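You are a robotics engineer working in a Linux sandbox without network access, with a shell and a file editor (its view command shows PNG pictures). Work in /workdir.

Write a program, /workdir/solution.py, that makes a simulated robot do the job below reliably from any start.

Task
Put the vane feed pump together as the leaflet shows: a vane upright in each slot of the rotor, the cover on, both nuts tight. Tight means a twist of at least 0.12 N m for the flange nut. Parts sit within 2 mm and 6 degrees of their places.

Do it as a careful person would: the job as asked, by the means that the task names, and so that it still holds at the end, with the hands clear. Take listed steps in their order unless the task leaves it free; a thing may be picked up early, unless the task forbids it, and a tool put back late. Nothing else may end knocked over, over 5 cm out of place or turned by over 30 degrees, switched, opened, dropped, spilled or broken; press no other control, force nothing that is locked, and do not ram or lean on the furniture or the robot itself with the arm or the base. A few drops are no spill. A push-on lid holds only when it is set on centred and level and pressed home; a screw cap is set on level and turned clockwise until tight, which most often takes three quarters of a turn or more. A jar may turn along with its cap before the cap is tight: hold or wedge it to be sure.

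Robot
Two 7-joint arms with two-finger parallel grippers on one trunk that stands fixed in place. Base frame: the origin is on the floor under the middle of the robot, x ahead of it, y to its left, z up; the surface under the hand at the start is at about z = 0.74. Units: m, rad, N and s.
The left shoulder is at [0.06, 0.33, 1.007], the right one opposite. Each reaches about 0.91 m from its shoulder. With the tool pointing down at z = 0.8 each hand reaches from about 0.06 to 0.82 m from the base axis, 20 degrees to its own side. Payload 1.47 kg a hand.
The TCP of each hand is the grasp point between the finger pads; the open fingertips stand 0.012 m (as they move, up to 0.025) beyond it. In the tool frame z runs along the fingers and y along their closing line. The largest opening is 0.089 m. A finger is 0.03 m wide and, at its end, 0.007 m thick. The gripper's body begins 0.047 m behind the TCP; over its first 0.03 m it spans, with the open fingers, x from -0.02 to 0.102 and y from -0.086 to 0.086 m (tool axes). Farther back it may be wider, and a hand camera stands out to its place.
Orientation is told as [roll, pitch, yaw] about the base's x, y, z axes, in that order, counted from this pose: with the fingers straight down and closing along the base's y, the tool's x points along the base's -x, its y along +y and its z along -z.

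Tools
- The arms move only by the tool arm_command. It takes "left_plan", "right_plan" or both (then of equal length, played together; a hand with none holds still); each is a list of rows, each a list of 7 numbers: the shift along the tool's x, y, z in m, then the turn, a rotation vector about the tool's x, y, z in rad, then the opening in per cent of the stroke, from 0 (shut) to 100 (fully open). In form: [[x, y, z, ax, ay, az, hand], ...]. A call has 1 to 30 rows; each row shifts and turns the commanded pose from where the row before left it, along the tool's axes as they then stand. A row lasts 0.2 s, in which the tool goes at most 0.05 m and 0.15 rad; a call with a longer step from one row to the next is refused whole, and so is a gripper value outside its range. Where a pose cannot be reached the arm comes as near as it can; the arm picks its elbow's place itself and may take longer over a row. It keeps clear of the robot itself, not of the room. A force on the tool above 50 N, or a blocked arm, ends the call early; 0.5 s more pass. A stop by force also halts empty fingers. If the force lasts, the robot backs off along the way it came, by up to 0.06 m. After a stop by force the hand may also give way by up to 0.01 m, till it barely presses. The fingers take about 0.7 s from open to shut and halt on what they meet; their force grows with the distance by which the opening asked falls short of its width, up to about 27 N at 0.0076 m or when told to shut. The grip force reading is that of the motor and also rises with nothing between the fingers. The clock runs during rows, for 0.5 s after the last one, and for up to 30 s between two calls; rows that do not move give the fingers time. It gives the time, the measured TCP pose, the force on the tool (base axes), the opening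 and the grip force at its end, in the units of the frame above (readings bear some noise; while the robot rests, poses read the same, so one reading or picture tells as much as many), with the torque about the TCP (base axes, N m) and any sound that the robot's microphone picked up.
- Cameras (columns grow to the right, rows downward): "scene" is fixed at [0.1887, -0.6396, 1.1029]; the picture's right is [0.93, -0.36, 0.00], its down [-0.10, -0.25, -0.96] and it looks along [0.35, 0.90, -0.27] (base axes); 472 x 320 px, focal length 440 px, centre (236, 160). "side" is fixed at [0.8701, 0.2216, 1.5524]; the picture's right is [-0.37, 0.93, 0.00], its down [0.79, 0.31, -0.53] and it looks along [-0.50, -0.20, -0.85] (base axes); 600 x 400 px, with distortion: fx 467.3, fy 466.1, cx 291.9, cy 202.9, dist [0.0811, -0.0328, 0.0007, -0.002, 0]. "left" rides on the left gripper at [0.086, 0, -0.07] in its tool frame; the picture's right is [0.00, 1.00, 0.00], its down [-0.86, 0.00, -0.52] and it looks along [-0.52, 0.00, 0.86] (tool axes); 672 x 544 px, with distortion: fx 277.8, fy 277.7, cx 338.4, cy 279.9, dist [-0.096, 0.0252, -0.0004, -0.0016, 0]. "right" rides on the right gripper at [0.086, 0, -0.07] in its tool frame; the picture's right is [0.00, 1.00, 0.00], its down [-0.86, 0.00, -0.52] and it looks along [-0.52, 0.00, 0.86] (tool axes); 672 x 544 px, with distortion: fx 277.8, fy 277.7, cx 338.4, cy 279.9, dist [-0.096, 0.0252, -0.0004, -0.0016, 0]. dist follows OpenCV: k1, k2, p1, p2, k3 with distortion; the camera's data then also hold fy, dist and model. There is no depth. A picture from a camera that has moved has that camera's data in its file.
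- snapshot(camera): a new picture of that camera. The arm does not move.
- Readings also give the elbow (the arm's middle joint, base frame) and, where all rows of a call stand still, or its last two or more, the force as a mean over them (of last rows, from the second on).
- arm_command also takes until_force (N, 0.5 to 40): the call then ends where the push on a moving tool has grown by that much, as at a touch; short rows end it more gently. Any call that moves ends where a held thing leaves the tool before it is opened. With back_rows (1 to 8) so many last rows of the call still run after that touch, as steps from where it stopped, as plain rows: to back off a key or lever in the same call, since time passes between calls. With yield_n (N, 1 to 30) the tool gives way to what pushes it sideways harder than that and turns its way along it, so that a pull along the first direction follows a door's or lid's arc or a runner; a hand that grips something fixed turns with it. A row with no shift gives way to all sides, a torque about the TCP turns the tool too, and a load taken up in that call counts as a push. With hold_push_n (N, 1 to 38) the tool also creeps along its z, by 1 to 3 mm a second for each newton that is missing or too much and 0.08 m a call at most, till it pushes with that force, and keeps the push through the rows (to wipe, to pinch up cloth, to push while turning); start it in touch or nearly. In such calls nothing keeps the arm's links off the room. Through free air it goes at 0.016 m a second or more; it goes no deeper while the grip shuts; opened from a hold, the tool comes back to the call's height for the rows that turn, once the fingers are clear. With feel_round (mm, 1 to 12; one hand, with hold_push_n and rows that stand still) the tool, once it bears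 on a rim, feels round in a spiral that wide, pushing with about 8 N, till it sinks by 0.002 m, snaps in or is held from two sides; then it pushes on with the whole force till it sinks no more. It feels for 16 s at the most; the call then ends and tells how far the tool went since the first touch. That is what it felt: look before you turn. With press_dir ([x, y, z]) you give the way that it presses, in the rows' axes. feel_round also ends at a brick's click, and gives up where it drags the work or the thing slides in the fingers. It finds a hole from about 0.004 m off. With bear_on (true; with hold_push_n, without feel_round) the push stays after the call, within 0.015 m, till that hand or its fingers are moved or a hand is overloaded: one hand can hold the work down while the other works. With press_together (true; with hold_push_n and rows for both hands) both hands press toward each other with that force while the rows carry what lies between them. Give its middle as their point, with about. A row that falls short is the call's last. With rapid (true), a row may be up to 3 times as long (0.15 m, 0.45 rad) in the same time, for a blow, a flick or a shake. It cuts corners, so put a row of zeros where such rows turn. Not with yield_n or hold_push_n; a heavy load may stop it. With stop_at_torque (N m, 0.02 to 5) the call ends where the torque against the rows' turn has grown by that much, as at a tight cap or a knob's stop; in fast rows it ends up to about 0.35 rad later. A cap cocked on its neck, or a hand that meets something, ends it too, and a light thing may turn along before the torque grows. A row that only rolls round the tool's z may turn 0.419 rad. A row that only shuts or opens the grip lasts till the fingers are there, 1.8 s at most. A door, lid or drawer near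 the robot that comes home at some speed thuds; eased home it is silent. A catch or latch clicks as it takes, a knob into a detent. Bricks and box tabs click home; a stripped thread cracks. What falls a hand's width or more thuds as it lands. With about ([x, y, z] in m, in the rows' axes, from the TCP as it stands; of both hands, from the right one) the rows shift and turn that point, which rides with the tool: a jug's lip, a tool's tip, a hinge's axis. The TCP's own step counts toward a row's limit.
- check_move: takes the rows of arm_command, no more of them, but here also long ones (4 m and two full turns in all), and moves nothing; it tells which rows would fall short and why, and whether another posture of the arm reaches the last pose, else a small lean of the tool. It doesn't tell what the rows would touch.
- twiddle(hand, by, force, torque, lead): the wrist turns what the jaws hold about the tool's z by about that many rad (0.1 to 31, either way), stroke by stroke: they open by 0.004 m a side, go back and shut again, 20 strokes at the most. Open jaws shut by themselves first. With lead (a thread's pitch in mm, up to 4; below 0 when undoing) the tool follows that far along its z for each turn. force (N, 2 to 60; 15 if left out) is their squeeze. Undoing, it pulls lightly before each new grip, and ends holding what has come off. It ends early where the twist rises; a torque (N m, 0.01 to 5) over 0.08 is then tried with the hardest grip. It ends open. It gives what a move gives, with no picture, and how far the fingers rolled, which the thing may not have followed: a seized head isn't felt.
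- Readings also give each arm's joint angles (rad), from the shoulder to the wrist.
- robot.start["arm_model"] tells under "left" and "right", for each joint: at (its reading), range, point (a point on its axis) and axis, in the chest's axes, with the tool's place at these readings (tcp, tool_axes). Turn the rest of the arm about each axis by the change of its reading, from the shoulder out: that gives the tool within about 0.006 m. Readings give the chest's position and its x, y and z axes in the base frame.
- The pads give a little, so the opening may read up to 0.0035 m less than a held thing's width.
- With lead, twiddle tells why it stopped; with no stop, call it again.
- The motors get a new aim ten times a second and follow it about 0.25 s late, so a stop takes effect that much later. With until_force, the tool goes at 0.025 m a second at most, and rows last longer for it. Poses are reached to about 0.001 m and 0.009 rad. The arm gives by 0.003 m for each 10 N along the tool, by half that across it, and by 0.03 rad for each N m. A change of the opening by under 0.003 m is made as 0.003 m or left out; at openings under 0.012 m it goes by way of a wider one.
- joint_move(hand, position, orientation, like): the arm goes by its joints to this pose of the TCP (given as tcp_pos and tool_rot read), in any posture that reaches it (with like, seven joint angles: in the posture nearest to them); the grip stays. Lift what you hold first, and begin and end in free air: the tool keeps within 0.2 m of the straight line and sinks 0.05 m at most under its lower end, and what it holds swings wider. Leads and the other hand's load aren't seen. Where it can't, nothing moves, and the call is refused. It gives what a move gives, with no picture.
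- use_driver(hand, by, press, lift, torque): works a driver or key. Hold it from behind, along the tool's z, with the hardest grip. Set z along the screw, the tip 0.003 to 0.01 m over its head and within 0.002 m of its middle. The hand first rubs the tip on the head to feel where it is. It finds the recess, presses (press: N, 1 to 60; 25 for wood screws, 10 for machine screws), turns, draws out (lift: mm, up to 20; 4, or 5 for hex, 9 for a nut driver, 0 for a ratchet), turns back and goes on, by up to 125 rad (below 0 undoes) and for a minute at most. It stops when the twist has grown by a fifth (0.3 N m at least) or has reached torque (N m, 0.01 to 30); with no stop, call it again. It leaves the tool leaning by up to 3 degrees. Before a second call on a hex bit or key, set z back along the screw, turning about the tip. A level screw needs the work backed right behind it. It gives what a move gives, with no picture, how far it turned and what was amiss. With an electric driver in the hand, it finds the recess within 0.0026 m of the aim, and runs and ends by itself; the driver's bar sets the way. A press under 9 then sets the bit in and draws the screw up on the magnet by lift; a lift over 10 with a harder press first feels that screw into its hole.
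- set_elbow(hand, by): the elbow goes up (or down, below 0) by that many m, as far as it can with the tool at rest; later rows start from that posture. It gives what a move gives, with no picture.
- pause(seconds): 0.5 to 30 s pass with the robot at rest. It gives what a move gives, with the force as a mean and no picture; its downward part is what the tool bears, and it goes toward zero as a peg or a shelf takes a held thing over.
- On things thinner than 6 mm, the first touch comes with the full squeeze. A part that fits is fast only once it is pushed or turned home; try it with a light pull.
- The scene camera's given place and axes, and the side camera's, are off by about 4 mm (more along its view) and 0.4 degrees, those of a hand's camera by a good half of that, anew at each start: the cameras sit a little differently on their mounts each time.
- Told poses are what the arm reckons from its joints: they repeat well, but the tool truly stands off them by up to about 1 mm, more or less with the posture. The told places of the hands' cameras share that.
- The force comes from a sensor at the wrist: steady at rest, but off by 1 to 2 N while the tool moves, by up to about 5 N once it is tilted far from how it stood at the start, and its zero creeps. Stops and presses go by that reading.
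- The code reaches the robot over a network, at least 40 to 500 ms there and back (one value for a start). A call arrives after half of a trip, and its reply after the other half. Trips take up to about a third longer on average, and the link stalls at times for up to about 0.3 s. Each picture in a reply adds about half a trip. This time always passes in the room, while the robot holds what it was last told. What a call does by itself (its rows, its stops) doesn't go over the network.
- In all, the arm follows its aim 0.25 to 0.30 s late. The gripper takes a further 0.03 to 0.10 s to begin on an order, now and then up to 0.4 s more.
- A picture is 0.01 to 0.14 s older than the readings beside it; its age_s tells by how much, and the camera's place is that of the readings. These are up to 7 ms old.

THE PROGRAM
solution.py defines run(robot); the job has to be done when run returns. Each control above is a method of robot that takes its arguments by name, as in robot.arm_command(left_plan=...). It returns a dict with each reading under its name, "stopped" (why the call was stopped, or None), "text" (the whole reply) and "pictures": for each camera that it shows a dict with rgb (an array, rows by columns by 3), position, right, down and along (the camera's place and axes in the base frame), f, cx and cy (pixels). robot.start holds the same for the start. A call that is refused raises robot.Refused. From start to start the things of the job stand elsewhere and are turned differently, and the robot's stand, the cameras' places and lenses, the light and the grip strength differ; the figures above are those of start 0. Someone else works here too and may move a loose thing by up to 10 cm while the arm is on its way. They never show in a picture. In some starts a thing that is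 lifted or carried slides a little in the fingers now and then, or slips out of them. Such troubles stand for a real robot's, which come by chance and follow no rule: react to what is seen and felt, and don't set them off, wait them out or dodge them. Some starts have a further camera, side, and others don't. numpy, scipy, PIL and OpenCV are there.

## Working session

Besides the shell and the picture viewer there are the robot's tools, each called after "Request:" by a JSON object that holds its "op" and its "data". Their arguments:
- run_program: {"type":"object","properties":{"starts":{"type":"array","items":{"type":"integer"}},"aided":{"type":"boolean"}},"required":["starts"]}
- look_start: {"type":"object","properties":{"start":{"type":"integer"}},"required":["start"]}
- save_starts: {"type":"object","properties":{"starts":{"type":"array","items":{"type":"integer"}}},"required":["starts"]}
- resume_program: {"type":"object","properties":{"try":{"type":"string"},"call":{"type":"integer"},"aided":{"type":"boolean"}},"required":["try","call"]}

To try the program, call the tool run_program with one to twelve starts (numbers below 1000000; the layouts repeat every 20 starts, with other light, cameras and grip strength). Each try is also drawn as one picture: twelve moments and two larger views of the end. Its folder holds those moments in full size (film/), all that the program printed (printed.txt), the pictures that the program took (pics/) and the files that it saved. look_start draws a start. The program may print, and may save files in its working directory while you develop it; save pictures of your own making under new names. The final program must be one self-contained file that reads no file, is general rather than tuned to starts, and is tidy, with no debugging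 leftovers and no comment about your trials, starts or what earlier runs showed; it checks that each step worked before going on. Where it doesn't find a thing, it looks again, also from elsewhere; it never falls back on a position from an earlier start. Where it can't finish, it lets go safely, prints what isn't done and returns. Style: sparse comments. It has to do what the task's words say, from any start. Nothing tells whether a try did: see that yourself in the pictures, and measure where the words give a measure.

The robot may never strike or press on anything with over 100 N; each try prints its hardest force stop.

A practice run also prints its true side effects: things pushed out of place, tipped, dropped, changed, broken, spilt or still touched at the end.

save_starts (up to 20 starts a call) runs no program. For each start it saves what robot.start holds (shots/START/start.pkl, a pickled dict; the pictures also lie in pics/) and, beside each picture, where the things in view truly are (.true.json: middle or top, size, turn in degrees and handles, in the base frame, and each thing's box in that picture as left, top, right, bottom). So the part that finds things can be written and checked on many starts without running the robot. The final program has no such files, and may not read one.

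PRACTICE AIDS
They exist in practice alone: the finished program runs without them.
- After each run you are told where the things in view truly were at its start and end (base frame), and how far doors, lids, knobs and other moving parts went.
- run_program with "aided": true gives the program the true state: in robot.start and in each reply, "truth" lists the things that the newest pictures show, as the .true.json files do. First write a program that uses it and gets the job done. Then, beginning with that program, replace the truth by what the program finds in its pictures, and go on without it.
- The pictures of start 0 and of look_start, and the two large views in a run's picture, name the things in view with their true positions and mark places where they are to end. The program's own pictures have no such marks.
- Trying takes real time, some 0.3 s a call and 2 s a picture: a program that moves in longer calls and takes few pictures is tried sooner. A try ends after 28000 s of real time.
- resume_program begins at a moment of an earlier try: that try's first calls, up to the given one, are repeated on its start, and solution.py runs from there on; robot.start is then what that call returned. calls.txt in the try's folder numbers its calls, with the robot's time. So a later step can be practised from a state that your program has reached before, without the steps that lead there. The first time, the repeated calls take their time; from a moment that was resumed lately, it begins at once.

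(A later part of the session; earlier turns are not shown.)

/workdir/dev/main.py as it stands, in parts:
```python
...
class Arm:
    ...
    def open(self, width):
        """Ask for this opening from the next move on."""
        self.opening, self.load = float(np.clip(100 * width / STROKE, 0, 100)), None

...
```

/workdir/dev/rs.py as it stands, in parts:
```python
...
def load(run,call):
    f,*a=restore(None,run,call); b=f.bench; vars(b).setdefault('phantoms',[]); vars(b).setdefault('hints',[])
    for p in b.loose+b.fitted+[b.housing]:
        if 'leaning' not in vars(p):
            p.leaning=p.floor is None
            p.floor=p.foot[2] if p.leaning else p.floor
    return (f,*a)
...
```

Request:
{"op": "run_program", "data": {"starts": [100,103,105,107,111]}}

```text
start 100: the program ran to its end; ended at 1152 s after 410 calls; force stops 0; side effects: none; picture: runs/047_start100/film.png
truly, at the start (base frame, m): liner ring middle [0.601, 0.211, 0.761], turned -92.0 degrees; slotted rotor middle [0.405, 0.177, 0.761], turned 170.0 degrees; bronze vane middle [0.453, 0.137, 0.761], turned 174.0 degrees; bronze vane middle [0.638, -0.04, 0.749], turned 155.0 degrees; bronze vane middle [0.629, 0.09, 0.749], turned 136.0 degrees; bronze vane middle [0.47, -0.088, 0.761], turned -66.0 degrees; feed pump cover middle [0.57, -0.065, 0.77], turned -90.0 degrees; flange nut middle [0.64, 0.155, 0.748], turned 91.0 degrees; flange nut middle [0.473, 0.233, 0.758], turned 35.0 degrees; folded grey t-shirt middle [0.523, 0.451, 0.769], turned -89.0 degrees; folded grey t-shirt middle [0.54, 0.456, 0.749], turned -91.0 degrees; feed pump housing middle [0.545, 0.075, 0.795], turned -90.0 degrees; short job board middle [0.51, 0.075, 0.746],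 turned -90.0 degrees; brown carton left wall middle [0.51, -0.245, 0.748], turned to 2.0 degrees (shut 90.0, open 0.0); brown carton left bottom flap middle [0.425, -0.245, 0.748], turned to 0.0 degrees (shut 90.0, open 0.0); brown carton left top flap middle [0.595, -0.245, 0.748], turned to 0.0 degrees (shut 90.0, open 0.0)
truly, at the end (base frame, m): liner ring middle [0.544, 0.075, 0.811], turned -124.0 degrees; slotted rotor middle [0.547, 0.075, 0.811], turned 89.0 degrees; bronze vane middle [0.547, 0.061, 0.811], turned -90.0 degrees; bronze vane middle [0.547, 0.09, 0.811], turned 89.0 degrees; bronze vane middle [0.561, 0.075, 0.811], turned 178.0 degrees; bronze vane middle [0.533, 0.075, 0.811], turned -1.0 degrees; feed pump cover middle [0.544, 0.075, 0.83], turned -91.0 degrees; flange nut middle [0.544, 0.032, 0.828], turned 57.0 degrees; flange nut middle [0.545, 0.118, 0.828], turned -63.0 degrees; brown carton back bottom flap middle [0.421, -0.425, 0.751], turned to 0.0 degrees (shut 90.0, open 0.0); brown carton front bottom flap middle [0.421, -0.275, 0.742], turned to 0.0 degrees (shut 90.0, open 0.0); brown carton left bottom flap middle [0.425, -0.245, 0.748], turned to 0.0 degrees (shut 90.0, open 0.0); folded grey t-shirt middle [0.523, 0.451, 0.769], turned -89.0 degrees; brown carton back wall middle [0.51, -0.425, 0.751], turned to 178.0 degrees (shut 90.0, open 0.0); brown carton middle [0.51, -0.275, 0.742], turned -90.0 degrees; brown carton left wall middle [0.51, -0.245, 0.748], turned to 2.0 degrees (shut 90.0, open 0.0)
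truly, parts that move: brown carton left wall turns from 90 (shut) to 0 (open) degrees: 2 at the start, 2 to 2 on the way, 2 at the end; brown carton left bottom flap turns from 90 (shut) to 0 (open) degrees: 0 at the start, 0 to 0 on the way, 0 at the end; brown carton left top flap turns from 90 (shut) to 0 (open) degrees: 0 at the start, 0 to 0 on the way, 0 at the end; brown carton front bottom flap turns from 90 (shut) to 0 (open) degrees: 0 at the start, 0 to 0 on the way, 0 at the end; brown carton back bottom flap turns from 90 (shut) to 0 (open) degrees: 0 at the start, 0 to 0 on the way, 0 at the end; brown carton back wall turns from 90 (shut) to 0 (open) degrees: 178 at the start, 178 to 178 on the way, 178 at the end; brown carton front top flap turns from 90 (shut) to 0 (open) degrees: 0 at the start, 0 to 0 on the way, 0 at the end
The pump is assembled and both nuts are tight.

start 103: the program ran to its end; ended at 1034 s after 352 calls; force stops 0; side effects: none; picture: runs/047_start103/film.png
truly, at the start (base frame, m): liner ring middle [0.34, 0.014, 0.758], turned 92.0 degrees; slotted rotor middle [0.391, -0.053, 0.761], turned -32.0 degrees; bronze vane middle [0.396, 0.019, 0.761], turned -73.0 degrees; bronze vane middle [0.338, -0.262, 0.749], turned -43.0 degrees; bronze vane middle [0.383, 0.111, 0.761], turned -6.0 degrees; bronze vane middle [0.527, 0.069, 0.761], turned 157.0 degrees; feed pump cover middle [0.565, -0.234, 0.77], turned -5.0 degrees; flange nut middle [0.462, 0.043, 0.758], turned 35.0 degrees; flange nut middle [0.333, 0.077, 0.746], turned 167.0 degrees; brown carton left wall middle [0.46, -0.395, 0.748], turned to 2.0 degrees (shut 90.0, open 0.0); brown carton left top flap middle [0.545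, -0.395, 0.748], turned to 0.0 degrees (shut 90.0, open 0.0); brown carton middle [0.46, -0.425, 0.742], turned -90.0 degrees; brown carton left bottom flap middle [0.375, -0.395, 0.748], turned to 0.0 degrees (shut 90.0, open 0.0); brown carton front top flap middle [0.549, -0.425, 0.742], turned to 0.0 degrees (shut 90.0, open 0.0); feed pump housing middle [0.495, -0.075, 0.795], turned -90.0 degrees; brown carton front bottom flap middle [0.371, -0.425, 0.742], turned to 0.0 degrees (shut 90.0, open 0.0)
truly, at the end (base frame, m): liner ring middle [0.494, -0.075, 0.811], turned 101.0 degrees; slotted rotor middle [0.498, -0.075, 0.811], turned -91.0 degrees; bronze vane middle [0.497, -0.089, 0.811], turned -90.0 degrees; bronze vane middle [0.498, -0.061, 0.811], turned -92.0 degrees; bronze vane middle [0.483, -0.075, 0.811], turned -1.0 degrees; bronze vane middle [0.511, -0.075, 0.811], turned -180.0 degrees; feed pump cover middle [0.494, -0.075, 0.83], turned 89.0 degrees; flange nut middle [0.495, -0.032, 0.828], turned -95.0 degrees; flange nut middle [0.495, -0.118, 0.828], turned 134.0 degrees; brown carton left bottom flap middle [0.375, -0.395, 0.748], turned to 0.0 degrees (shut 90.0, open 0.0); brown carton front bottom flap middle [0.371, -0.425, 0.742], turned to 0.0 degrees (shut 90.0, open 0.0); folded grey t-shirt middle [0.473, 0.301, 0.769], turned -89.0 degrees; brown carton left wall middle [0.46, -0.395, 0.748], turned to 2.0 degrees (shut 90.0, open 0.0); folded grey t-shirt middle [0.491, 0.306, 0.749], turned -91.0 degrees; brown carton middle [0.46, -0.425, 0.742], turned -90.0 degrees; brown carton back bottom flap middle [0.371, -0.575, 0.751], turned to 0.0 degrees (shut 90.0, open 0.0)
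truly, parts that move: brown carton left wall turns from 90 (shut) to 0 (open) degrees: 2 at the start, 2 to 2 on the way, 2 at the end; brown carton left top flap turns from 90 (shut) to 0 (open) degrees: 0 at the start, 0 to 0 on the way, 0 at the end; brown carton left bottom flap turns from 90 (shut) to 0 (open) degrees: 0 at the start, 0 to 0 on the way, 0 at the end; brown carton front top flap turns from 90 (shut) to 0 (open) degrees: 0 at the start, 0 to 0 on the way, 0 at the end; brown carton front bottom flap turns from 90 (shut) to 0 (open) degrees: 0 at the start, 0 to 0 on the way, 0 at the end; brown carton back bottom flap turns from 90 (shut) to 0 (open) degrees: 0 at the start, 0 to 0 on the way, 0 at the end
The pump is assembled and both nuts are tight.

start 105: the program ran to its end; ended at 960 s after 327 calls; force stops 0; side effects: none; picture: runs/047_start105/film.png
truly, at the start (base frame, m): liner ring middle [0.519, 0.071, 0.761], turned 83.0 degrees; slotted rotor middle [0.546, -0.208, 0.761], turned 107.0 degrees; bronze vane middle [0.442, 0.007, 0.761], turned -106.0 degrees; bronze vane middle [0.42, -0.133, 0.761], turned -17.0 degrees; bronze vane middle [0.401, -0.28, 0.761], turned -23.0 degrees; bronze vane middle [0.386, -0.1, 0.749], turned 19.0 degrees; feed pump cover middle [0.634, -0.26, 0.767], turned -77.0 degrees; flange nut middle [0.402, -0.204, 0.758], turned 42.0 degrees; flange nut middle [0.464, -0.175, 0.758], turned -76.0 degrees; brown carton left bottom flap middle [0.425, -0.395, 0.748], turned to 0.0 degrees (shut 90.0, open 0.0); brown carton left wall middle [0.51, -0.395, 0.748], turned to 2.0 degrees (shut 90.0, open 0.0); brown carton front bottom flap middle [0.421, -0.425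, 0.742], turned to 0.0 degrees (shut 90.0, open 0.0); brown carton middle [0.51, -0.425, 0.742], turned -90.0 degrees; feed pump housing middle [0.545, -0.075, 0.795], turned -90.0 degrees; short job board middle [0.51, -0.075, 0.746], turned -90.0 degrees; brown carton left top flap middle [0.595, -0.395, 0.748], turned to 0.0 degrees (shut 90.0, open 0.0)
truly, at the end (base frame, m): liner ring middle [0.546, -0.075, 0.811], turned 62.0 degrees; slotted rotor middle [0.547, -0.075, 0.811], turned 179.0 degrees; bronze vane middle [0.548, -0.061, 0.811], turned -91.0 degrees; bronze vane middle [0.534, -0.075, 0.811], turned -1.0 degrees; bronze vane middle [0.562, -0.075, 0.811], turned -1.0 degrees; bronze vane middle [0.547, -0.089, 0.811], turned -88.0 degrees; feed pump cover middle [0.546, -0.075, 0.83], turned -90.0 degrees; flange nut middle [0.545, -0.032, 0.828], turned 35.0 degrees; flange nut middle [0.545, -0.118, 0.828], turned -157.0 degrees; brown carton left bottom flap middle [0.425, -0.395, 0.748], turned to 0.0 degrees (shut 90.0, open 0.0); brown carton front bottom flap middle [0.421, -0.425, 0.742], turned to 0.0 degrees (shut 90.0, open 0.0); folded grey t-shirt middle [0.524, 0.301, 0.769], turned -89.0 degrees; brown carton left wall middle [0.51, -0.395, 0.748], turned to 2.0 degrees (shut 90.0, open 0.0); brown carton middle [0.51, -0.425, 0.742], turned -90.0 degrees; folded grey t-shirt middle [0.541, 0.306, 0.749], turned -91.0 degrees; brown carton back bottom flap middle [0.421, -0.575, 0.751], turned to 0.0 degrees (shut 90.0, open 0.0)
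truly, parts that move: brown carton left bottom flap turns from 90 (shut) to 0 (open) degrees: 0 at the start, 0 to 0 on the way, 0 at the end; brown carton left wall turns from 90 (shut) to 0 (open) degrees: 2 at the start, 2 to 2 on the way, 2 at the end; brown carton front bottom flap turns from 90 (shut) to 0 (open) degrees: 0 at the start, 0 to 0 on the way, 0 at the end; brown carton left top flap turns from 90 (shut) to 0 (open) degrees: 0 at the start, 0 to 0 on the way, 0 at the end; brown carton front top flap turns from 90 (shut) to 0 (open) degrees: 0 at the start, 0 to 0 on the way, 0 at the end; brown carton back bottom flap turns from 90 (shut) to 0 (open) degrees: 0 at the start, 0 to 0 on the way, 0 at the end
The pump is assembled and both nuts are tight.

start 107: the program ran to its end; ended at 1000 s after 346 calls; force stops 0; side effects: none; picture: runs/047_start107/film.png
truly, at the start (base frame, m): liner ring middle [0.52, 0.085, 0.761], turned -180.0 degrees; slotted rotor middle [0.382, 0.045, 0.755], turned 166.0 degrees; bronze vane middle [0.439, 0.108, 0.761], turned -131.0 degrees; bronze vane middle [0.386, -0.173, 0.743], turned -104.0 degrees; bronze vane middle [0.443, -0.188, 0.761], turned -51.0 degrees; bronze vane middle [0.51, -0.134, 0.761], turned 32.0 degrees; feed pump cover middle [0.412, -0.093, 0.77], turned 67.0 degrees; flange nut middle [0.514, -0.193, 0.758], turned 0.0 degrees; flange nut middle [0.384, 0.099, 0.746], turned -118.0 degrees; folded grey t-shirt middle [0.523, 0.351, 0.769], turned -89.0 degrees; brown carton left bottom flap middle [0.425, -0.345, 0.748], turned to 0.0 degrees (shut 90.0, open 0.0); feed pump housing middle [0.545, -0.025, 0.795], turned -90.0 degrees; brown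 carton left wall middle [0.51, -0.345, 0.748], turned to 2.0 degrees (shut 90.0, open 0.0); folded grey t-shirt middle [0.541, 0.356, 0.749], turned -91.0 degrees; brown carton front bottom flap middle [0.421, -0.375, 0.742], turned to 0.0 degrees (shut 90.0, open 0.0); short job board middle [0.51, -0.025, 0.746], turned -90.0 degrees
truly, at the end (base frame, m): liner ring middle [0.545, -0.025, 0.811], turned -116.0 degrees; slotted rotor middle [0.547, -0.025, 0.811], turned 180.0 degrees; bronze vane middle [0.533, -0.024, 0.811], turned -179.0 degrees; bronze vane middle [0.547, -0.011, 0.811], turned 89.0 degrees; bronze vane middle [0.561, -0.025, 0.811], turned 1.0 degrees; bronze vane middle [0.547, -0.039, 0.811], turned 87.0 degrees; feed pump cover middle [0.546, -0.025, 0.83], turned 90.0 degrees; flange nut middle [0.545, -0.068, 0.828], turned -65.0 degrees; flange nut middle [0.545, 0.018, 0.828], turned -86.0 degrees; brown carton left bottom flap middle [0.425, -0.345, 0.748], turned to 0.0 degrees (shut 90.0, open 0.0); brown carton front bottom flap middle [0.421, -0.375, 0.742], turned to 0.0 degrees (shut 90.0, open 0.0); folded grey t-shirt middle [0.523, 0.351, 0.769], turned -89.0 degrees; brown carton left wall middle [0.51, -0.345, 0.748], turned to 2.0 degrees (shut 90.0, open 0.0); brown carton back bottom flap middle [0.421, -0.525, 0.751], turned to 0.0 degrees (shut 90.0, open 0.0); brown carton middle [0.51, -0.375, 0.742], turned -90.0 degrees; folded grey t-shirt middle [0.541, 0.356, 0.749], turned -91.0 degrees
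truly, parts that move: brown carton left bottom flap turns from 90 (shut) to 0 (open) degrees: 0 at the start, 0 to 0 on the way, 0 at the end; brown carton left wall turns from 90 (shut) to 0 (open) degrees: 2 at the start, 2 to 2 on the way, 2 at the end; brown carton front bottom flap turns from 90 (shut) to 0 (open) degrees: 0 at the start, 0 to 0 on the way, 0 at the end; brown carton left top flap turns from 90 (shut) to 0 (open) degrees: 0 at the start, 0 to 0 on the way, 0 at the end; brown carton back bottom flap turns from 90 (shut) to 0 (open) degrees: 0 at the start, 0 to 0 on the way, 0 at the end; brown carton front top flap turns from 90 (shut) to 0 (open) degrees: 0 at the start, 0 to 0 on the way, 0 at the end
The pump is assembled and both nuts are tight.

start 111: the program ran to its end; ended at 1158 s after 422 calls; force stops 0; side effects: none; picture: runs/047_start111/film.png
truly, at the start (base frame, m): liner ring middle [0.489, 0.232, 0.761], turned -143.0 degrees; slotted rotor middle [0.405, 0.227, 0.761], turned 100.0 degrees; bronze vane middle [0.288, 0.053, 0.743], turned -91.0 degrees; bronze vane middle [0.281, 0.217, 0.749], turned 164.0 degrees; bronze vane middle [0.52, -0.147, 0.749], turned -159.0 degrees; bronze vane middle [0.359, 0.042, 0.761], turned -87.0 degrees; feed pump cover middle [0.47, -0.065, 0.77], turned -90.0 degrees; flange nut middle [0.4, 0.18, 0.758], turned 120.0 degrees; flange nut middle [0.317, -0.15, 0.746], turned 89.0 degrees; feed pump housing middle [0.445, 0.075, 0.795], turned -90.0 degrees; short job board middle [0.41, 0.075, 0.746], turned -90.0 degrees; brown carton left bottom flap middle [0.325, -0.245, 0.748], turned to 0.0 degrees (shut 90.0, open 0.0); brown carton left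 wall middle [0.41, -0.245, 0.748], turned to 2.0 degrees (shut 90.0, open 0.0); brown carton front bottom flap middle [0.321, -0.275, 0.742], turned to 0.0 degrees (shut 90.0, open 0.0); brown carton middle [0.41, -0.275, 0.742], turned -90.0 degrees; brown carton left top flap middle [0.495, -0.245, 0.748], turned to 0.0 degrees (shut 90.0, open 0.0)
truly, at the end (base frame, m): liner ring middle [0.445, 0.075, 0.811], turned -172.0 degrees; slotted rotor middle [0.447, 0.076, 0.811], turned 0.0 degrees; bronze vane middle [0.447, 0.09, 0.811], turned 90.0 degrees; bronze vane middle [0.433, 0.075, 0.811], turned 180.0 degrees; bronze vane middle [0.461, 0.076, 0.811], turned 178.0 degrees; bronze vane middle [0.448, 0.061, 0.811], turned -90.0 degrees; feed pump cover middle [0.444, 0.075, 0.83], turned -90.0 degrees; flange nut middle [0.445, 0.118, 0.828], turned -5.0 degrees; flange nut middle [0.445, 0.032, 0.828], turned 68.0 degrees; brown carton back bottom flap middle [0.321, -0.425, 0.751], turned to 0.0 degrees (shut 90.0, open 0.0); folded grey t-shirt middle [0.423, 0.451, 0.769], turned -89.0 degrees; brown carton back wall middle [0.41, -0.425, 0.751], turned to 178.0 degrees (shut 90.0, open 0.0); brown carton front bottom flap middle [0.321, -0.275, 0.742], turned to 0.0 degrees (shut 90.0, open 0.0); brown carton left bottom flap middle [0.325, -0.245, 0.748], turned to 0.0 degrees (shut 90.0, open 0.0); brown carton middle [0.41, -0.275, 0.742], turned -90.0 degrees; folded grey t-shirt middle [0.44, 0.456, 0.749], turned -91.0 degrees
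truly, parts that move: brown carton left bottom flap turns from 90 (shut) to 0 (open) degrees: 0 at the start, 0 to 0 on the way, 0 at the end; brown carton left wall turns from 90 (shut) to 0 (open) degrees: 2 at the start, 2 to 2 on the way, 2 at the end; brown carton front bottom flap turns from 90 (shut) to 0 (open) degrees: 0 at the start, 0 to 0 on the way, 0 at the end; brown carton left top flap turns from 90 (shut) to 0 (open) degrees: 0 at the start, 0 to 0 on the way, 0 at the end; brown carton front top flap turns from 90 (shut) to 0 (open) degrees: 0 at the start, 0 to 0 on the way, 0 at the end; brown carton back bottom flap turns from 90 (shut) to 0 (open) degrees: 0 at the start, 0 to 0 on the way, 0 at the end; brown carton back wall turns from 90 (shut) to 0 (open) degrees: 178 at the start, 178 to 178 on the way, 178 at the end; brown carton back top flap turns from 90 (shut) to 0 (open) degrees: 0 at the start, 0 to 0 on the way, 0 at the end
The pump is assembled and both nuts are tight.
```

Request:
{"op": "run_program", "data": {"starts": [109,112,116,117,118]}}

```text
start 109: the program ran to its end; ended at 1144 s after 415 calls; force stops 0; side effects: none; picture: runs/048_start109/film.png
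truly, at the start (base frame, m): liner ring middle [0.539, 0.149, 0.761], turned 78.0 degrees; slotted rotor middle [0.375, 0.108, 0.761], turned -31.0 degrees; bronze vane middle [0.394, -0.196, 0.746], turned 81.0 degrees; bronze vane middle [0.59, -0.161, 0.749], turned 79.0 degrees; bronze vane middle [0.418, 0.21, 0.761], turned -166.0 degrees; bronze vane middle [0.336, -0.16, 0.749], turned -43.0 degrees; feed pump cover middle [0.346, -0.016, 0.77], turned -179.0 degrees; flange nut middle [0.456, 0.167, 0.758], turned -4.0 degrees; flange nut middle [0.588, -0.067, 0.746], turned -91.0 degrees; feed pump housing middle [0.495, 0.025, 0.795], turned -90.0 degrees; short job board middle [0.46, 0.025, 0.746], turned -90.0 degrees; folded grey t-shirt middle [0.473, 0.401, 0.769], turned -89.0 degrees; folded grey t-shirt middle [0.491, 0.406, 0.749], turned -91.0 degrees; brown carton left bottom flap middle [0.375, -0.295, 0.748], turned to 0.0 degrees (shut 90.0, open 0.0); brown carton left wall middle [0.46, -0.295, 0.748], turned to 2.0 degrees (shut 90.0, open 0.0); brown carton front bottom flap middle [0.371, -0.325, 0.742], turned to 0.0 degrees (shut 90.0, open 0.0)
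truly, at the end (base frame, m): liner ring middle [0.495, 0.024, 0.811], turned 48.0 degrees; slotted rotor middle [0.498, 0.025, 0.811], turned -90.0 degrees; bronze vane middle [0.498, 0.01, 0.811], turned 90.0 degrees; bronze vane middle [0.498, 0.039, 0.811], turned 90.0 degrees; bronze vane middle [0.483, 0.025, 0.811], turned -178.0 degrees; bronze vane middle [0.511, 0.025, 0.811], turned 1.0 degrees; feed pump cover middle [0.495, 0.025, 0.83], turned -91.0 degrees; flange nut middle [0.495, 0.068, 0.828], turned -119.0 degrees; flange nut middle [0.495, -0.018, 0.828], turned 131.0 degrees; brown carton left bottom flap middle [0.375, -0.295, 0.748], turned to 0.0 degrees (shut 90.0, open 0.0); brown carton front bottom flap middle [0.371, -0.325, 0.742], turned to 0.0 degrees (shut 90.0, open 0.0); folded grey t-shirt middle [0.473, 0.401, 0.769], turned -89.0 degrees; brown carton back bottom flap middle [0.371, -0.475, 0.751], turned to 0.0 degrees (shut 90.0, open 0.0); brown carton left wall middle [0.46, -0.295, 0.748], turned to 2.0 degrees (shut 90.0, open 0.0); brown carton middle [0.46, -0.325, 0.742], turned -90.0 degrees; folded grey t-shirt middle [0.491, 0.406, 0.749], turned -91.0 degrees
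truly, parts that move: brown carton left bottom flap turns from 90 (shut) to 0 (open) degrees: 0 at the start, 0 to 0 on the way, 0 at the end; brown carton left wall turns from 90 (shut) to 0 (open) degrees: 2 at the start, 2 to 2 on the way, 2 at the end; brown carton front bottom flap turns from 90 (shut) to 0 (open) degrees: 0 at the start, 0 to 0 on the way, 0 at the end; brown carton left top flap turns from 90 (shut) to 0 (open) degrees: 0 at the start, 0 to 0 on the way, 0 at the end; brown carton front top flap turns from 90 (shut) to 0 (open) degrees: 0 at the start, 0 to 0 on the way, 0 at the end; brown carton back bottom flap turns from 90 (shut) to 0 (open) degrees: 0 at the start, 0 to 0 on the way, 0 at the end
The pump is assembled and both nuts are tight.

start 112: the program ran to its end; ended at 1208 s after 445 calls; force stops 0; side effects: none; picture: runs/048_start112/film.png
truly, at the start (base frame, m): liner ring middle [0.586, 0.17, 0.756], turned 25.0 degrees; slotted rotor middle [0.334, 0.107, 0.755], turned -163.0 degrees; bronze vane middle [0.444, 0.191, 0.761], turned 161.0 degrees; bronze vane middle [0.379, 0.094, 0.761], turned -133.0 degrees; bronze vane middle [0.354, -0.076, 0.761], turned -151.0 degrees; bronze vane middle [0.415, -0.205, 0.743], turned -17.0 degrees; feed pump cover middle [0.528, -0.176, 0.77], turned 178.0 degrees; flange nut middle [0.38, 0.182, 0.758], turned -167.0 degrees; flange nut middle [0.409, 0.102, 0.758], turned 72.0 degrees; feed pump housing middle [0.495, 0.025, 0.795], turned -90.0 degrees; brown carton left wall middle [0.46, -0.295, 0.748], turned to 2.0 degrees (shut 90.0, open 0.0); brown carton left bottom flap middle [0.375, -0.295, 0.748], turned to 0.0 degrees (shut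 90.0, open 0.0); short job board middle [0.46, 0.025, 0.746], turned -90.0 degrees; brown carton middle [0.46, -0.325, 0.742], turned -90.0 degrees; brown carton left top flap middle [0.545, -0.295, 0.748], turned to 0.0 degrees (shut 90.0, open 0.0); brown carton front bottom flap middle [0.371, -0.325, 0.742], turned to 0.0 degrees (shut 90.0, open 0.0)
truly, at the end (base frame, m): liner ring middle [0.495, 0.025, 0.811], turned -25.0 degrees; slotted rotor middle [0.498, 0.025, 0.811], turned 179.0 degrees; bronze vane middle [0.498, 0.039, 0.811], turned 89.0 degrees; bronze vane middle [0.484, 0.025, 0.811], turned -178.0 degrees; bronze vane middle [0.511, 0.025, 0.811], turned -179.0 degrees; bronze vane middle [0.497, 0.01, 0.811], turned 91.0 degrees; feed pump cover middle [0.494, 0.025, 0.83], turned -90.0 degrees; flange nut middle [0.495, -0.018, 0.828], turned 156.0 degrees; flange nut middle [0.495, 0.068, 0.828], turned -59.0 degrees; brown carton left bottom flap middle [0.375, -0.295, 0.748], turned to 0.0 degrees (shut 90.0, open 0.0); brown carton front bottom flap middle [0.371, -0.325, 0.742], turned to 0.0 degrees (shut 90.0, open 0.0); folded grey t-shirt middle [0.473, 0.401, 0.769], turned -89.0 degrees; brown carton back bottom flap middle [0.371, -0.475, 0.751], turned to 0.0 degrees (shut 90.0, open 0.0); brown carton left wall middle [0.46, -0.295, 0.748], turned to 2.0 degrees (shut 90.0, open 0.0); brown carton middle [0.46, -0.325, 0.742], turned -90.0 degrees; folded grey t-shirt middle [0.491, 0.406, 0.749], turned -91.0 degrees
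truly, parts that move: brown carton left wall turns from 90 (shut) to 0 (open) degrees: 2 at the start, 2 to 2 on the way, 2 at the end; brown carton left bottom flap turns from 90 (shut) to 0 (open) degrees: 0 at the start, 0 to 0 on the way, 0 at the end; brown carton left top flap turns from 90 (shut) to 0 (open) degrees: 0 at the start, 0 to 0 on the way, 0 at the end; brown carton front bottom flap turns from 90 (shut) to 0 (open) degrees: 0 at the start, 0 to 0 on the way, 0 at the end; brown carton front top flap turns from 90 (shut) to 0 (open) degrees: 0 at the start, 0 to 0 on the way, 0 at the end; brown carton back bottom flap turns from 90 (shut) to 0 (open) degrees: 0 at the start, 0 to 0 on the way, 0 at the end
The pump is assembled and both nuts are tight.

start 116: the program ran to its end; ended at 1004 s after 354 calls; force stops 0; side effects: none; picture: runs/048_start116/film.png
truly, at the start (base frame, m): liner ring middle [0.615, 0.11, 0.761], turned -90.0 degrees; slotted rotor middle [0.691, 0.117, 0.749], turned -102.0 degrees; bronze vane middle [0.555, -0.214, 0.761], turned -171.0 degrees; bronze vane middle [0.696, 0.042, 0.743], turned 71.0 degrees; bronze vane middle [0.521, 0.036, 0.761], turned 108.0 degrees; bronze vane middle [0.456, 0.004, 0.761], turned -111.0 degrees; feed pump cover middle [0.662, -0.197, 0.77], turned -134.0 degrees; flange nut middle [0.432, -0.201, 0.746], turned -10.0 degrees; flange nut middle [0.477, -0.188, 0.758], turned -180.0 degrees; brown carton left bottom flap middle [0.475, -0.345, 0.748], turned to 0.0 degrees (shut 90.0, open 0.0); brown carton front bottom flap middle [0.471, -0.375, 0.742], turned to 0.0 degrees (shut 90.0, open 0.0); brown carton left wall middle [0.56,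 -0.345, 0.748], turned to 2.0 degrees (shut 90.0, open 0.0); brown carton middle [0.56, -0.375, 0.742], turned -90.0 degrees; feed pump housing middle [0.595, -0.025, 0.795], turned -90.0 degrees; short job board middle [0.56, -0.025, 0.746], turned -90.0 degrees; brown carton left top flap middle [0.645, -0.345, 0.748], turned to 0.0 degrees (shut 90.0, open 0.0)
truly, at the end (base frame, m): liner ring middle [0.596, -0.025, 0.811], turned -115.0 degrees; slotted rotor middle [0.597, -0.025, 0.811], turned 180.0 degrees; bronze vane middle [0.612, -0.025, 0.811], turned -179.0 degrees; bronze vane middle [0.598, -0.011, 0.811], turned 88.0 degrees; bronze vane middle [0.598, -0.039, 0.811], turned 90.0 degrees; bronze vane middle [0.584, -0.025, 0.811], turned 0.0 degrees; feed pump cover middle [0.596, -0.025, 0.83], turned -91.0 degrees; flange nut middle [0.595, 0.018, 0.828], turned 4.0 degrees; flange nut middle [0.595, -0.068, 0.828], turned 79.0 degrees; brown carton left bottom flap middle [0.475, -0.345, 0.748], turned to 0.0 degrees (shut 90.0, open 0.0); brown carton front bottom flap middle [0.471, -0.375, 0.742], turned to 0.0 degrees (shut 90.0, open 0.0); brown carton back bottom flap middle [0.471, -0.525, 0.751], turned to 0.0 degrees (shut 90.0, open 0.0); folded grey t-shirt middle [0.573, 0.351, 0.769], turned -89.0 degrees; brown carton left wall middle [0.56, -0.345, 0.748], turned to 2.0 degrees (shut 90.0, open 0.0); brown carton middle [0.56, -0.375, 0.742], turned -90.0 degrees; folded grey t-shirt middle [0.591, 0.356, 0.749], turned -91.0 degrees
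truly, parts that move: brown carton left bottom flap turns from 90 (shut) to 0 (open) degrees: 0 at the start, 0 to 0 on the way, 0 at the end; brown carton front bottom flap turns from 90 (shut) to 0 (open) degrees: 0 at the start, 0 to 0 on the way, 0 at the end; brown carton left wall turns from 90 (shut) to 0 (open) degrees: 2 at the start, 2 to 2 on the way, 2 at the end; brown carton left top flap turns from 90 (shut) to 0 (open) degrees: 0 at the start, 0 to 0 on the way, 0 at the end; brown carton front top flap turns from 90 (shut) to 0 (open) degrees: 0 at the start, 0 to 0 on the way, 0 at the end; brown carton back bottom flap turns from 90 (shut) to 0 (open) degrees: 0 at the start, 0 to 0 on the way, 0 at the end
The pump is assembled and both nuts are tight.

start 117: the program ran to its end; ended at 1343 s after 459 calls; force stops 0; side effects: none; picture: runs/048_start117/film.png
truly, at the start (base frame, m): liner ring middle [0.489, 0.217, 0.761], turned -136.0 degrees; slotted rotor middle [0.402, 0.234, 0.761], turned 95.0 degrees; bronze vane middle [0.631, 0.028, 0.749], turned 36.0 degrees; bronze vane middle [0.381, 0.118, 0.749], turned -121.0 degrees; bronze vane middle [0.528, -0.119, 0.761], turned 72.0 degrees; bronze vane middle [0.57, -0.131, 0.761], turned -161.0 degrees; feed pump cover middle [0.407, 0.018, 0.77], turned 65.0 degrees; flange nut middle [0.385, -0.119, 0.748], turned 76.0 degrees; flange nut middle [0.445, -0.15, 0.748], turned 88.0 degrees; brown carton left bottom flap middle [0.425, -0.245, 0.748], turned to 0.0 degrees (shut 90.0, open 0.0); feed pump housing middle [0.545, 0.075, 0.795], turned -90.0 degrees; brown carton front bottom flap middle [0.421, -0.275, 0.742], turned to 0.0 degrees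 (shut 90.0, open 0.0); brown carton left wall middle [0.51, -0.245, 0.748], turned to 2.0 degrees (shut 90.0, open 0.0); short job board middle [0.51, 0.075, 0.746], turned -90.0 degrees; brown carton middle [0.51, -0.275, 0.742], turned -90.0 degrees; brown carton left top flap middle [0.595, -0.245, 0.748], turned to 0.0 degrees (shut 90.0, open 0.0)
truly, at the end (base frame, m): liner ring middle [0.545, 0.075, 0.811], turned -169.0 degrees; slotted rotor middle [0.547, 0.075, 0.811], turned 89.0 degrees; bronze vane middle [0.562, 0.075, 0.811], turned -2.0 degrees; bronze vane middle [0.547, 0.089, 0.811], turned -90.0 degrees; bronze vane middle [0.547, 0.061, 0.811], turned 89.0 degrees; bronze vane middle [0.532, 0.075, 0.811], turned 180.0 degrees; feed pump cover middle [0.546, 0.075, 0.83], turned 89.0 degrees; flange nut middle [0.544, 0.032, 0.828], turned -128.0 degrees; flange nut middle [0.545, 0.118, 0.828], turned 9.0 degrees; brown carton back bottom flap middle [0.421, -0.425, 0.751], turned to 0.0 degrees (shut 90.0, open 0.0); brown carton front bottom flap middle [0.421, -0.275, 0.742], turned to 0.0 degrees (shut 90.0, open 0.0); brown carton left bottom flap middle [0.425, -0.245, 0.748], turned to 0.0 degrees (shut 90.0, open 0.0); folded grey t-shirt middle [0.523, 0.451, 0.769], turned -89.0 degrees; brown carton back wall middle [0.51, -0.425, 0.751], turned to 178.0 degrees (shut 90.0, open 0.0); brown carton middle [0.51, -0.275, 0.742], turned -90.0 degrees; brown carton left wall middle [0.51, -0.245, 0.748], turned to 2.0 degrees (shut 90.0, open 0.0)
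truly, parts that move: brown carton left bottom flap turns from 90 (shut) to 0 (open) degrees: 0 at the start, 0 to 0 on the way, 0 at the end; brown carton front bottom flap turns from 90 (shut) to 0 (open) degrees: 0 at the start, 0 to 0 on the way, 0 at the end; brown carton left wall turns from 90 (shut) to 0 (open) degrees: 2 at the start, 2 to 2 on the way, 2 at the end; brown carton left top flap turns from 90 (shut) to 0 (open) degrees: 0 at the start, 0 to 0 on the way, 0 at the end; brown carton front top flap turns from 90 (shut) to 0 (open) degrees: 0 at the start, 0 to 0 on the way, 0 at the end; brown carton back bottom flap turns from 90 (shut) to 0 (open) degrees: 0 at the start, 0 to 0 on the way, 0 at the end; brown carton back wall turns from 90 (shut) to 0 (open) degrees: 178 at the start, 178 to 178 on the way, 178 at the end
The pump is assembled and both nuts are tight.

start 118: the program ran to its end; ended at 931 s after 318 calls; force stops 0; side effects: none; picture: runs/048_start118/film.png
truly, at the start (base frame, m): liner ring middle [0.412, 0.249, 0.761], turned -102.0 degrees; slotted rotor middle [0.382, 0.164, 0.755], turned -119.0 degrees; bronze vane middle [0.495, 0.299, 0.761], turned 157.0 degrees; bronze vane middle [0.412, 0.077, 0.761], turned 13.0 degrees; bronze vane middle [0.465, -0.071, 0.761], turned 25.0 degrees; bronze vane middle [0.563, 0.01, 0.761], turned -172.0 degrees; feed pump cover middle [0.564, -0.05, 0.77], turned 8.0 degrees; flange nut middle [0.504, 0.227, 0.758], turned 75.0 degrees; flange nut middle [0.407, -0.065, 0.758], turned 153.0 degrees; feed pump housing middle [0.545, 0.125, 0.795], turned -90.0 degrees; folded grey t-shirt middle [0.523, 0.501, 0.769], turned -89.0 degrees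; short job board middle [0.51, 0.125, 0.746], turned -90.0 degrees; folded grey t-shirt middle [0.54, 0.506, 0.749], turned -91.0 degrees; brown carton left bottom flap middle [0.425, -0.195, 0.748], turned to 0.0 degrees (shut 90.0, open 0.0); brown carton left wall middle [0.51, -0.195, 0.748], turned to 2.0 degrees (shut 90.0, open 0.0); brown carton front bottom flap middle [0.421, -0.225, 0.742], turned to 0.0 degrees (shut 90.0, open 0.0)
truly, at the end (base frame, m): liner ring middle [0.545, 0.125, 0.811], turned -128.0 degrees; slotted rotor middle [0.547, 0.125, 0.811], turned 180.0 degrees; bronze vane middle [0.547, 0.111, 0.811], turned 89.0 degrees; bronze vane middle [0.533, 0.125, 0.811], turned 0.0 degrees; bronze vane middle [0.547, 0.14, 0.811], turned 93.0 degrees; bronze vane middle [0.561, 0.125, 0.811], turned 180.0 degrees; feed pump cover middle [0.545, 0.125, 0.83], turned 88.0 degrees; flange nut middle [0.545, 0.168, 0.828], turned -65.0 degrees; flange nut middle [0.544, 0.082, 0.828], turned 118.0 degrees; brown carton back bottom flap middle [0.421, -0.375, 0.751], turned to 0.0 degrees (shut 90.0, open 0.0); brown carton front bottom flap middle [0.421, -0.225, 0.742], turned to 0.0 degrees (shut 90.0, open 0.0); brown carton back wall middle [0.51, -0.375, 0.751], turned to 178.0 degrees (shut 90.0, open 0.0); brown carton left bottom flap middle [0.425, -0.195, 0.748], turned to 0.0 degrees (shut 90.0, open 0.0); folded grey t-shirt middle [0.523, 0.501, 0.769], turned -89.0 degrees; nozzle box middle [0.395, -0.575, 0.755], turned -87.0 degrees; brown carton left wall middle [0.51, -0.195, 0.748], turned to 2.0 degrees (shut 90.0, open 0.0)
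truly, parts that move: brown carton left bottom flap turns from 90 (shut) to 0 (open) degrees: 0 at the start, 0 to 0 on the way, 0 at the end; brown carton left wall turns from 90 (shut) to 0 (open) degrees: 2 at the start, 2 to 2 on the way, 2 at the end; brown carton front bottom flap turns from 90 (shut) to 0 (open) degrees: 0 at the start, 0 to 0 on the way, 0 at the end; brown carton left top flap turns from 90 (shut) to 0 (open) degrees: 0 at the start, 0 to 0 on the way, 0 at the end; brown carton back bottom flap turns from 90 (shut) to 0 (open) degrees: 0 at the start, 0 to 0 on the way, 0 at the end; brown carton back wall turns from 90 (shut) to 0 (open) degrees: 178 at the start, 178 to 178 on the way, 178 at the end; brown carton front top flap turns from 90 (shut) to 0 (open) degrees: 0 at the start, 0 to 0 on the way, 0 at the end
The pump is assembled and both nuts are tight.
```

```bash
cd /workdir; md5sum solution.py runs/047_*/solution.py runs/048_*/solution.py | awk '{print $1}' | sort | uniq -c; ls runs/048_start112; ls runs/048_start112/pics | head -8; ls runs/048_start112/pics | wc -l; head -5 runs/048_start112/calls.txt; for d in runs/047_* runs/048_*; do echo -n "$d: "; awk '{ $1=""; $2=""; $3=""; print }' $d/calls.txt | sort | uniq -c | tr -s ' \n' ' '; echo; done; f=$(ls runs/048_start112/pics/*.json | sed -n 20p); echo $f; cat $f
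```

```text
     11 e856b407ffa761c499727020756d4b35
calls.txt
film
film.png
pics
printed.txt
solution.py
000_left.json
000_left.png
000_right.json
000_right.png
000_scene.json
000_scene.png
000_side.json
000_side.png
148
1 4.1 s arm_command
2 5.9 s arm_command
3 6.0 s snapshot
4 7.8 s arm_command
5 8.0 s snapshot
runs/047_start100:  327 arm_command 4 joint_move 66 snapshot 13 twiddle 
runs/047_start103:  281 arm_command 3 joint_move 53 snapshot 15 twiddle 
runs/047_start105:  264 arm_command 1 joint_move 48 snapshot 14 twiddle 
runs/047_start107:  278 arm_command 4 joint_move 49 snapshot 14 twiddle 
runs/047_start111:  340 arm_command 5 joint_move 63 snapshot 14 twiddle 
runs/048_start109:  331 arm_command 6 joint_move 65 snapshot 12 twiddle 
runs/048_start112:  354 arm_command 5 joint_move 70 snapshot 16 twiddle 
runs/048_start116:  285 arm_command 4 joint_move 53 snapshot 12 twiddle 
runs/048_start117:  364 arm_command 9 joint_move 72 snapshot 13 twiddle 
runs/048_start118:  254 arm_command 1 joint_move 48 snapshot 15 twiddle 
runs/048_start112/pics/057_left.json
{"position": [0.7029, 0.1728, 0.8503], "right": [0.0043, -1.0, 0.0087], "down": [-0.6509, 0.0038, 0.7592], "along": [-0.7592, -0.0089, -0.6509], "f": 277.8, "cx": 338.4, "cy": 279.9, "fy": 277.7, "dist": [-0.096, 0.0252, -0.0004, -0.0016, 0], "model": "radial", "age_s": 0.03}
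```

View /workdir/runs/048_start112/film.png

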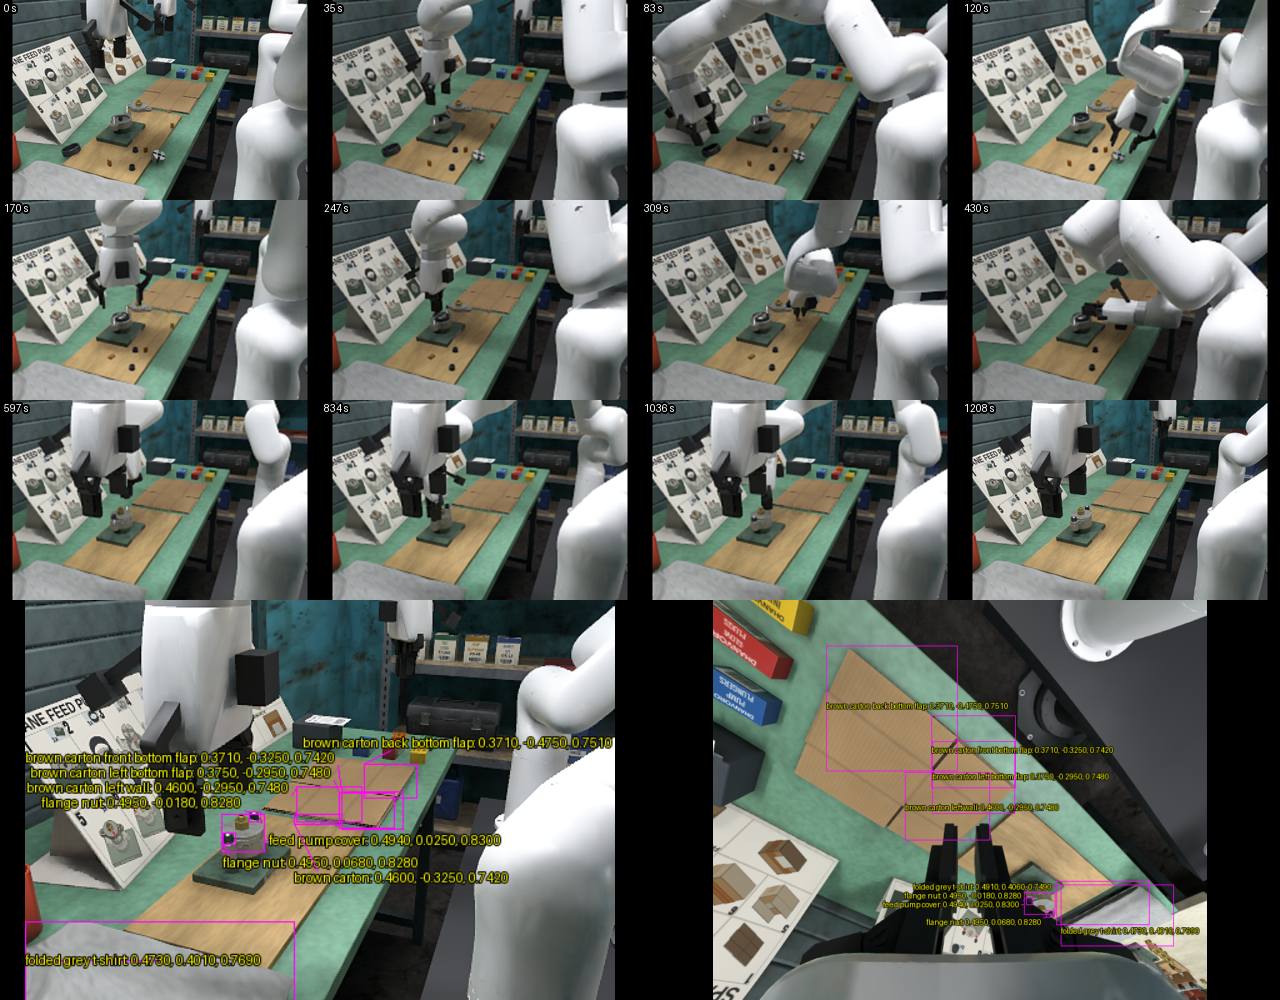

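```bash
cd /workdir/dev; cat > sheet.py <<'E'
import glob,json,cv2,sys,numpy as np
for d in sorted(glob.glob('/workdir/runs/04[78]_*')):
    fs=[f for f in sorted(glob.glob(d+'/pics/*.png')) if '/000_' not in f][10:]
    T=[];seq=[]
    for f in fs:
        j=json.load(open(f[:-3]+'json')); im=cv2.imread(f)[110:390,178:498]
        im=cv2.resize(im,(192,168),interpolation=cv2.INTER_AREA)
        name=f.split('/')[-1][:5]
        cv2.putText(im,name+' z%d'%(j['position'][2]*1000),(3,14),0,0.45,(0,255,255),1)
        T.append(im); seq.append('%d'%(j['position'][2]*1000))
    T+=[np.zeros_like(T[0])]*(-len(T)%10)
    cv2.imwrite('sheet_%s.png'%d.split('start')[-1],np.vstack([np.hstack(T[i:i+10]) for i in range(0,len(T),10)]))
    print(d[-3:],len(fs),' '.join(seq))
E
python3 sheet.py
```

```text
100 56 962 887 923 970 961 887 933 970 960 889 988 988 960 889 934 970 961 890 935 934 970 962 879 936 972 960 877 989 989 960 860 989 989 961 890 935 970 970 960 908 959 970 961 884 946 971 960 899 989 989 960 889 976 958 946 970
103 43 959 893 919 971 960 888 988 989 960 888 933 970 961 889 933 971 960 889 933 970 960 889 934 970 960 963 879 939 940 972 973 963 910 961 973 962 885 947 972 962 873 949 973
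105 38 961 885 920 971 961 888 936 933 971 961 890 935 971 961 889 933 971 961 890 935 971 961 877 935 971 971 961 894 958 971 961 884 946 971 962 884 947 971
107 39 959 884 920 969 960 868 933 969 960 888 932 969 958 888 933 969 959 887 930 969 959 864 977 958 935 970 970 959 906 957 969 962 885 946 971 961 872 946 971
111 53 961 885 921 970 960 888 934 970 960 889 934 970 961 877 932 970 961 878 989 989 960 865 977 957 933 971 962 892 990 989 961 883 976 957 933 971 971 961 907 959 971 960 884 946 970 961 814 989 989 961 885 948 971
109 55 961 887 921 970 960 887 932 970 960 889 932 971 960 877 989 988 961 876 936 970 960 865 975 957 932 970 960 811 988 988 960 881 960 920 989 989 962 883 976 956 932 971 970 961 909 959 971 961 884 946 971 962 874 947 971
112 60 960 850 989 989 960 850 920 971 961 883 935 971 961 890 989 989 961 890 934 971 960 889 934 971 961 896 989 989 961 877 976 958 933 971 960 877 976 957 933 970 971 962 908 999 960 959 960 1000 961 907 958 971 961 884 946 970 960 883 946 971
116 43 961 886 921 971 961 876 935 971 960 889 934 971 961 890 935 970 961 890 934 971 963 866 989 990 961 878 977 958 934 971 971 962 908 960 972 963 886 949 970 961 873 947 970
117 62 962 888 989 990 961 888 922 971 961 889 935 932 972 962 891 935 971 962 891 936 971 961 878 938 972 960 879 990 990 962 867 992 991 994 867 978 958 934 972 972 961 908 960 971 962 879 976 958 947 971 962 910 990 989 961 890 961 890 978 959 947 971
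118 38 961 887 921 971 961 903 934 971 960 890 934 970 961 889 934 971 961 889 933 971 961 890 935 936 971 971 961 909 960 971 961 884 946 970 961 884 947 971
```

```bash
cd /workdir/dev; cat > sheet.py <<'E'
import glob,json,cv2,sys,numpy as np
rows=[]
for d in sorted(glob.glob('/workdir/runs/04[78]_*')):
    fs=[f for f in sorted(glob.glob(d+'/pics/*.png')) if '/000_' not in f][10:]
    z=[json.load(open(f[:-3]+'json'))['position'][2]*1000 for f in fs]
    calls=[l.split() for l in open(d+'/calls.txt')]
    snaps=[i for i,c in enumerate(calls) if c[-1]=='snapshot'][10:]
    for i in range(len(fs)):
        if z[i]>985 and z[i-1]<985:
            between=calls[snaps[i-1]+1:snaps[i]]
            print(len(rows),d[-3:],fs[i].split('/')[-1],'t',calls[snaps[i-1]][1],'->',calls[snaps[i]][1],'calls between',len(between),[c[-1] for c in between if c[-1]!='arm_command'],'z',[round(v) for v in z[i-2:i+5]])
            T=[]
            for k in range(i-2,i+4):
                im=cv2.resize(cv2.imread(fs[k])[90:400,158:518],(300,258),interpolation=cv2.INTER_AREA)
                cv2.putText(im,'%d: %s %s'%(len(rows),d[-3:],fs[k].split('/')[-1][:5]),(3,16),0,0.55,(0,255,255),2); T.append(im)
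            rows.append(np.hstack(T))
for n in range(0,len(rows),5): cv2.imwrite('ev%d.png'%(n//5),np.vstack(rows[n:n+5]))
E
python3 sheet.py
```

```text
0 100 104_left.png t 138.3 -> 149.3 calls between 6 [] z [960, 889, 988, 989, 960, 890, 935]
1 100 213_left.png t 306.8 -> 319.7 calls between 7 [] z [961, 878, 990, 989, 961, 860, 990]
2 100 238_left.png t 338.0 -> 364.6 calls between 14 [] z [961, 860, 990, 990, 961, 890, 936]
3 100 341_left.png t 498.5 -> 530.2 calls between 16 ['joint_move'] z [960, 899, 990, 989, 961, 889, 977]
4 103 078_left.png t 93.5 -> 106.1 calls between 8 [] z [961, 888, 988, 990, 961, 888, 933]
5 111 164_right.png t 209.5 -> 220.0 calls between 6 [] z [961, 879, 990, 990, 961, 866, 977]
6 111 239_right.png t 330.3 -> 357.2 calls between 14 [] z [962, 893, 990, 990, 961, 884, 977]
7 111 363_right.png t 526.1 -> 554.1 calls between 14 [] z [962, 815, 989, 989, 962, 885, 948]
8 109 133_right.png t 183.9 -> 194.5 calls between 6 [] z [960, 877, 989, 989, 961, 876, 937]
9 109 239_right.png t 343.2 -> 372.4 calls between 14 [] z [960, 812, 988, 988, 961, 882, 960]
10 109 268_right.png t 404.3 -> 429.8 calls between 13 [] z [960, 920, 989, 990, 962, 883, 976]
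11 112 048_left.png t 55.7 -> 69.1 calls between 8 [] z [961, 850, 990, 989, 961, 850, 920]
12 112 125_left.png t 157.9 -> 169.6 calls between 7 [] z [961, 890, 990, 990, 961, 890, 934]
13 112 207_left.png t 287.2 -> 315.2 calls between 14 [] z [962, 897, 989, 989, 962, 878, 977]
14 112 317_right.png t 483.7 -> 491.7 calls between 1 [] z [962, 908, 1000, 960, 960, 960, 1000]
15 112 325_right.png t 499.9 -> 501.9 calls between 1 [] z [960, 960, 1000, 962, 907, 958, 971]
16 116 201_left.png t 258.8 -> 285.8 calls between 13 [] z [963, 866, 990, 990, 962, 878, 978]
17 117 048_left.png t 61.7 -> 75.8 calls between 8 [] z [962, 888, 990, 990, 962, 888, 922]
18 117 218_left.png t 336.5 -> 348.9 calls between 6 [] z [961, 879, 991, 990, 962, 867, 992]
19 117 239_right.png t 378.6 -> 394.1 calls between 7 [] z [962, 867, 992, 992, 995, 868, 978]
20 117 390_left.png t 661.2 -> 694.4 calls between 14 [] z [962, 910, 990, 990, 962, 891, 961]
```

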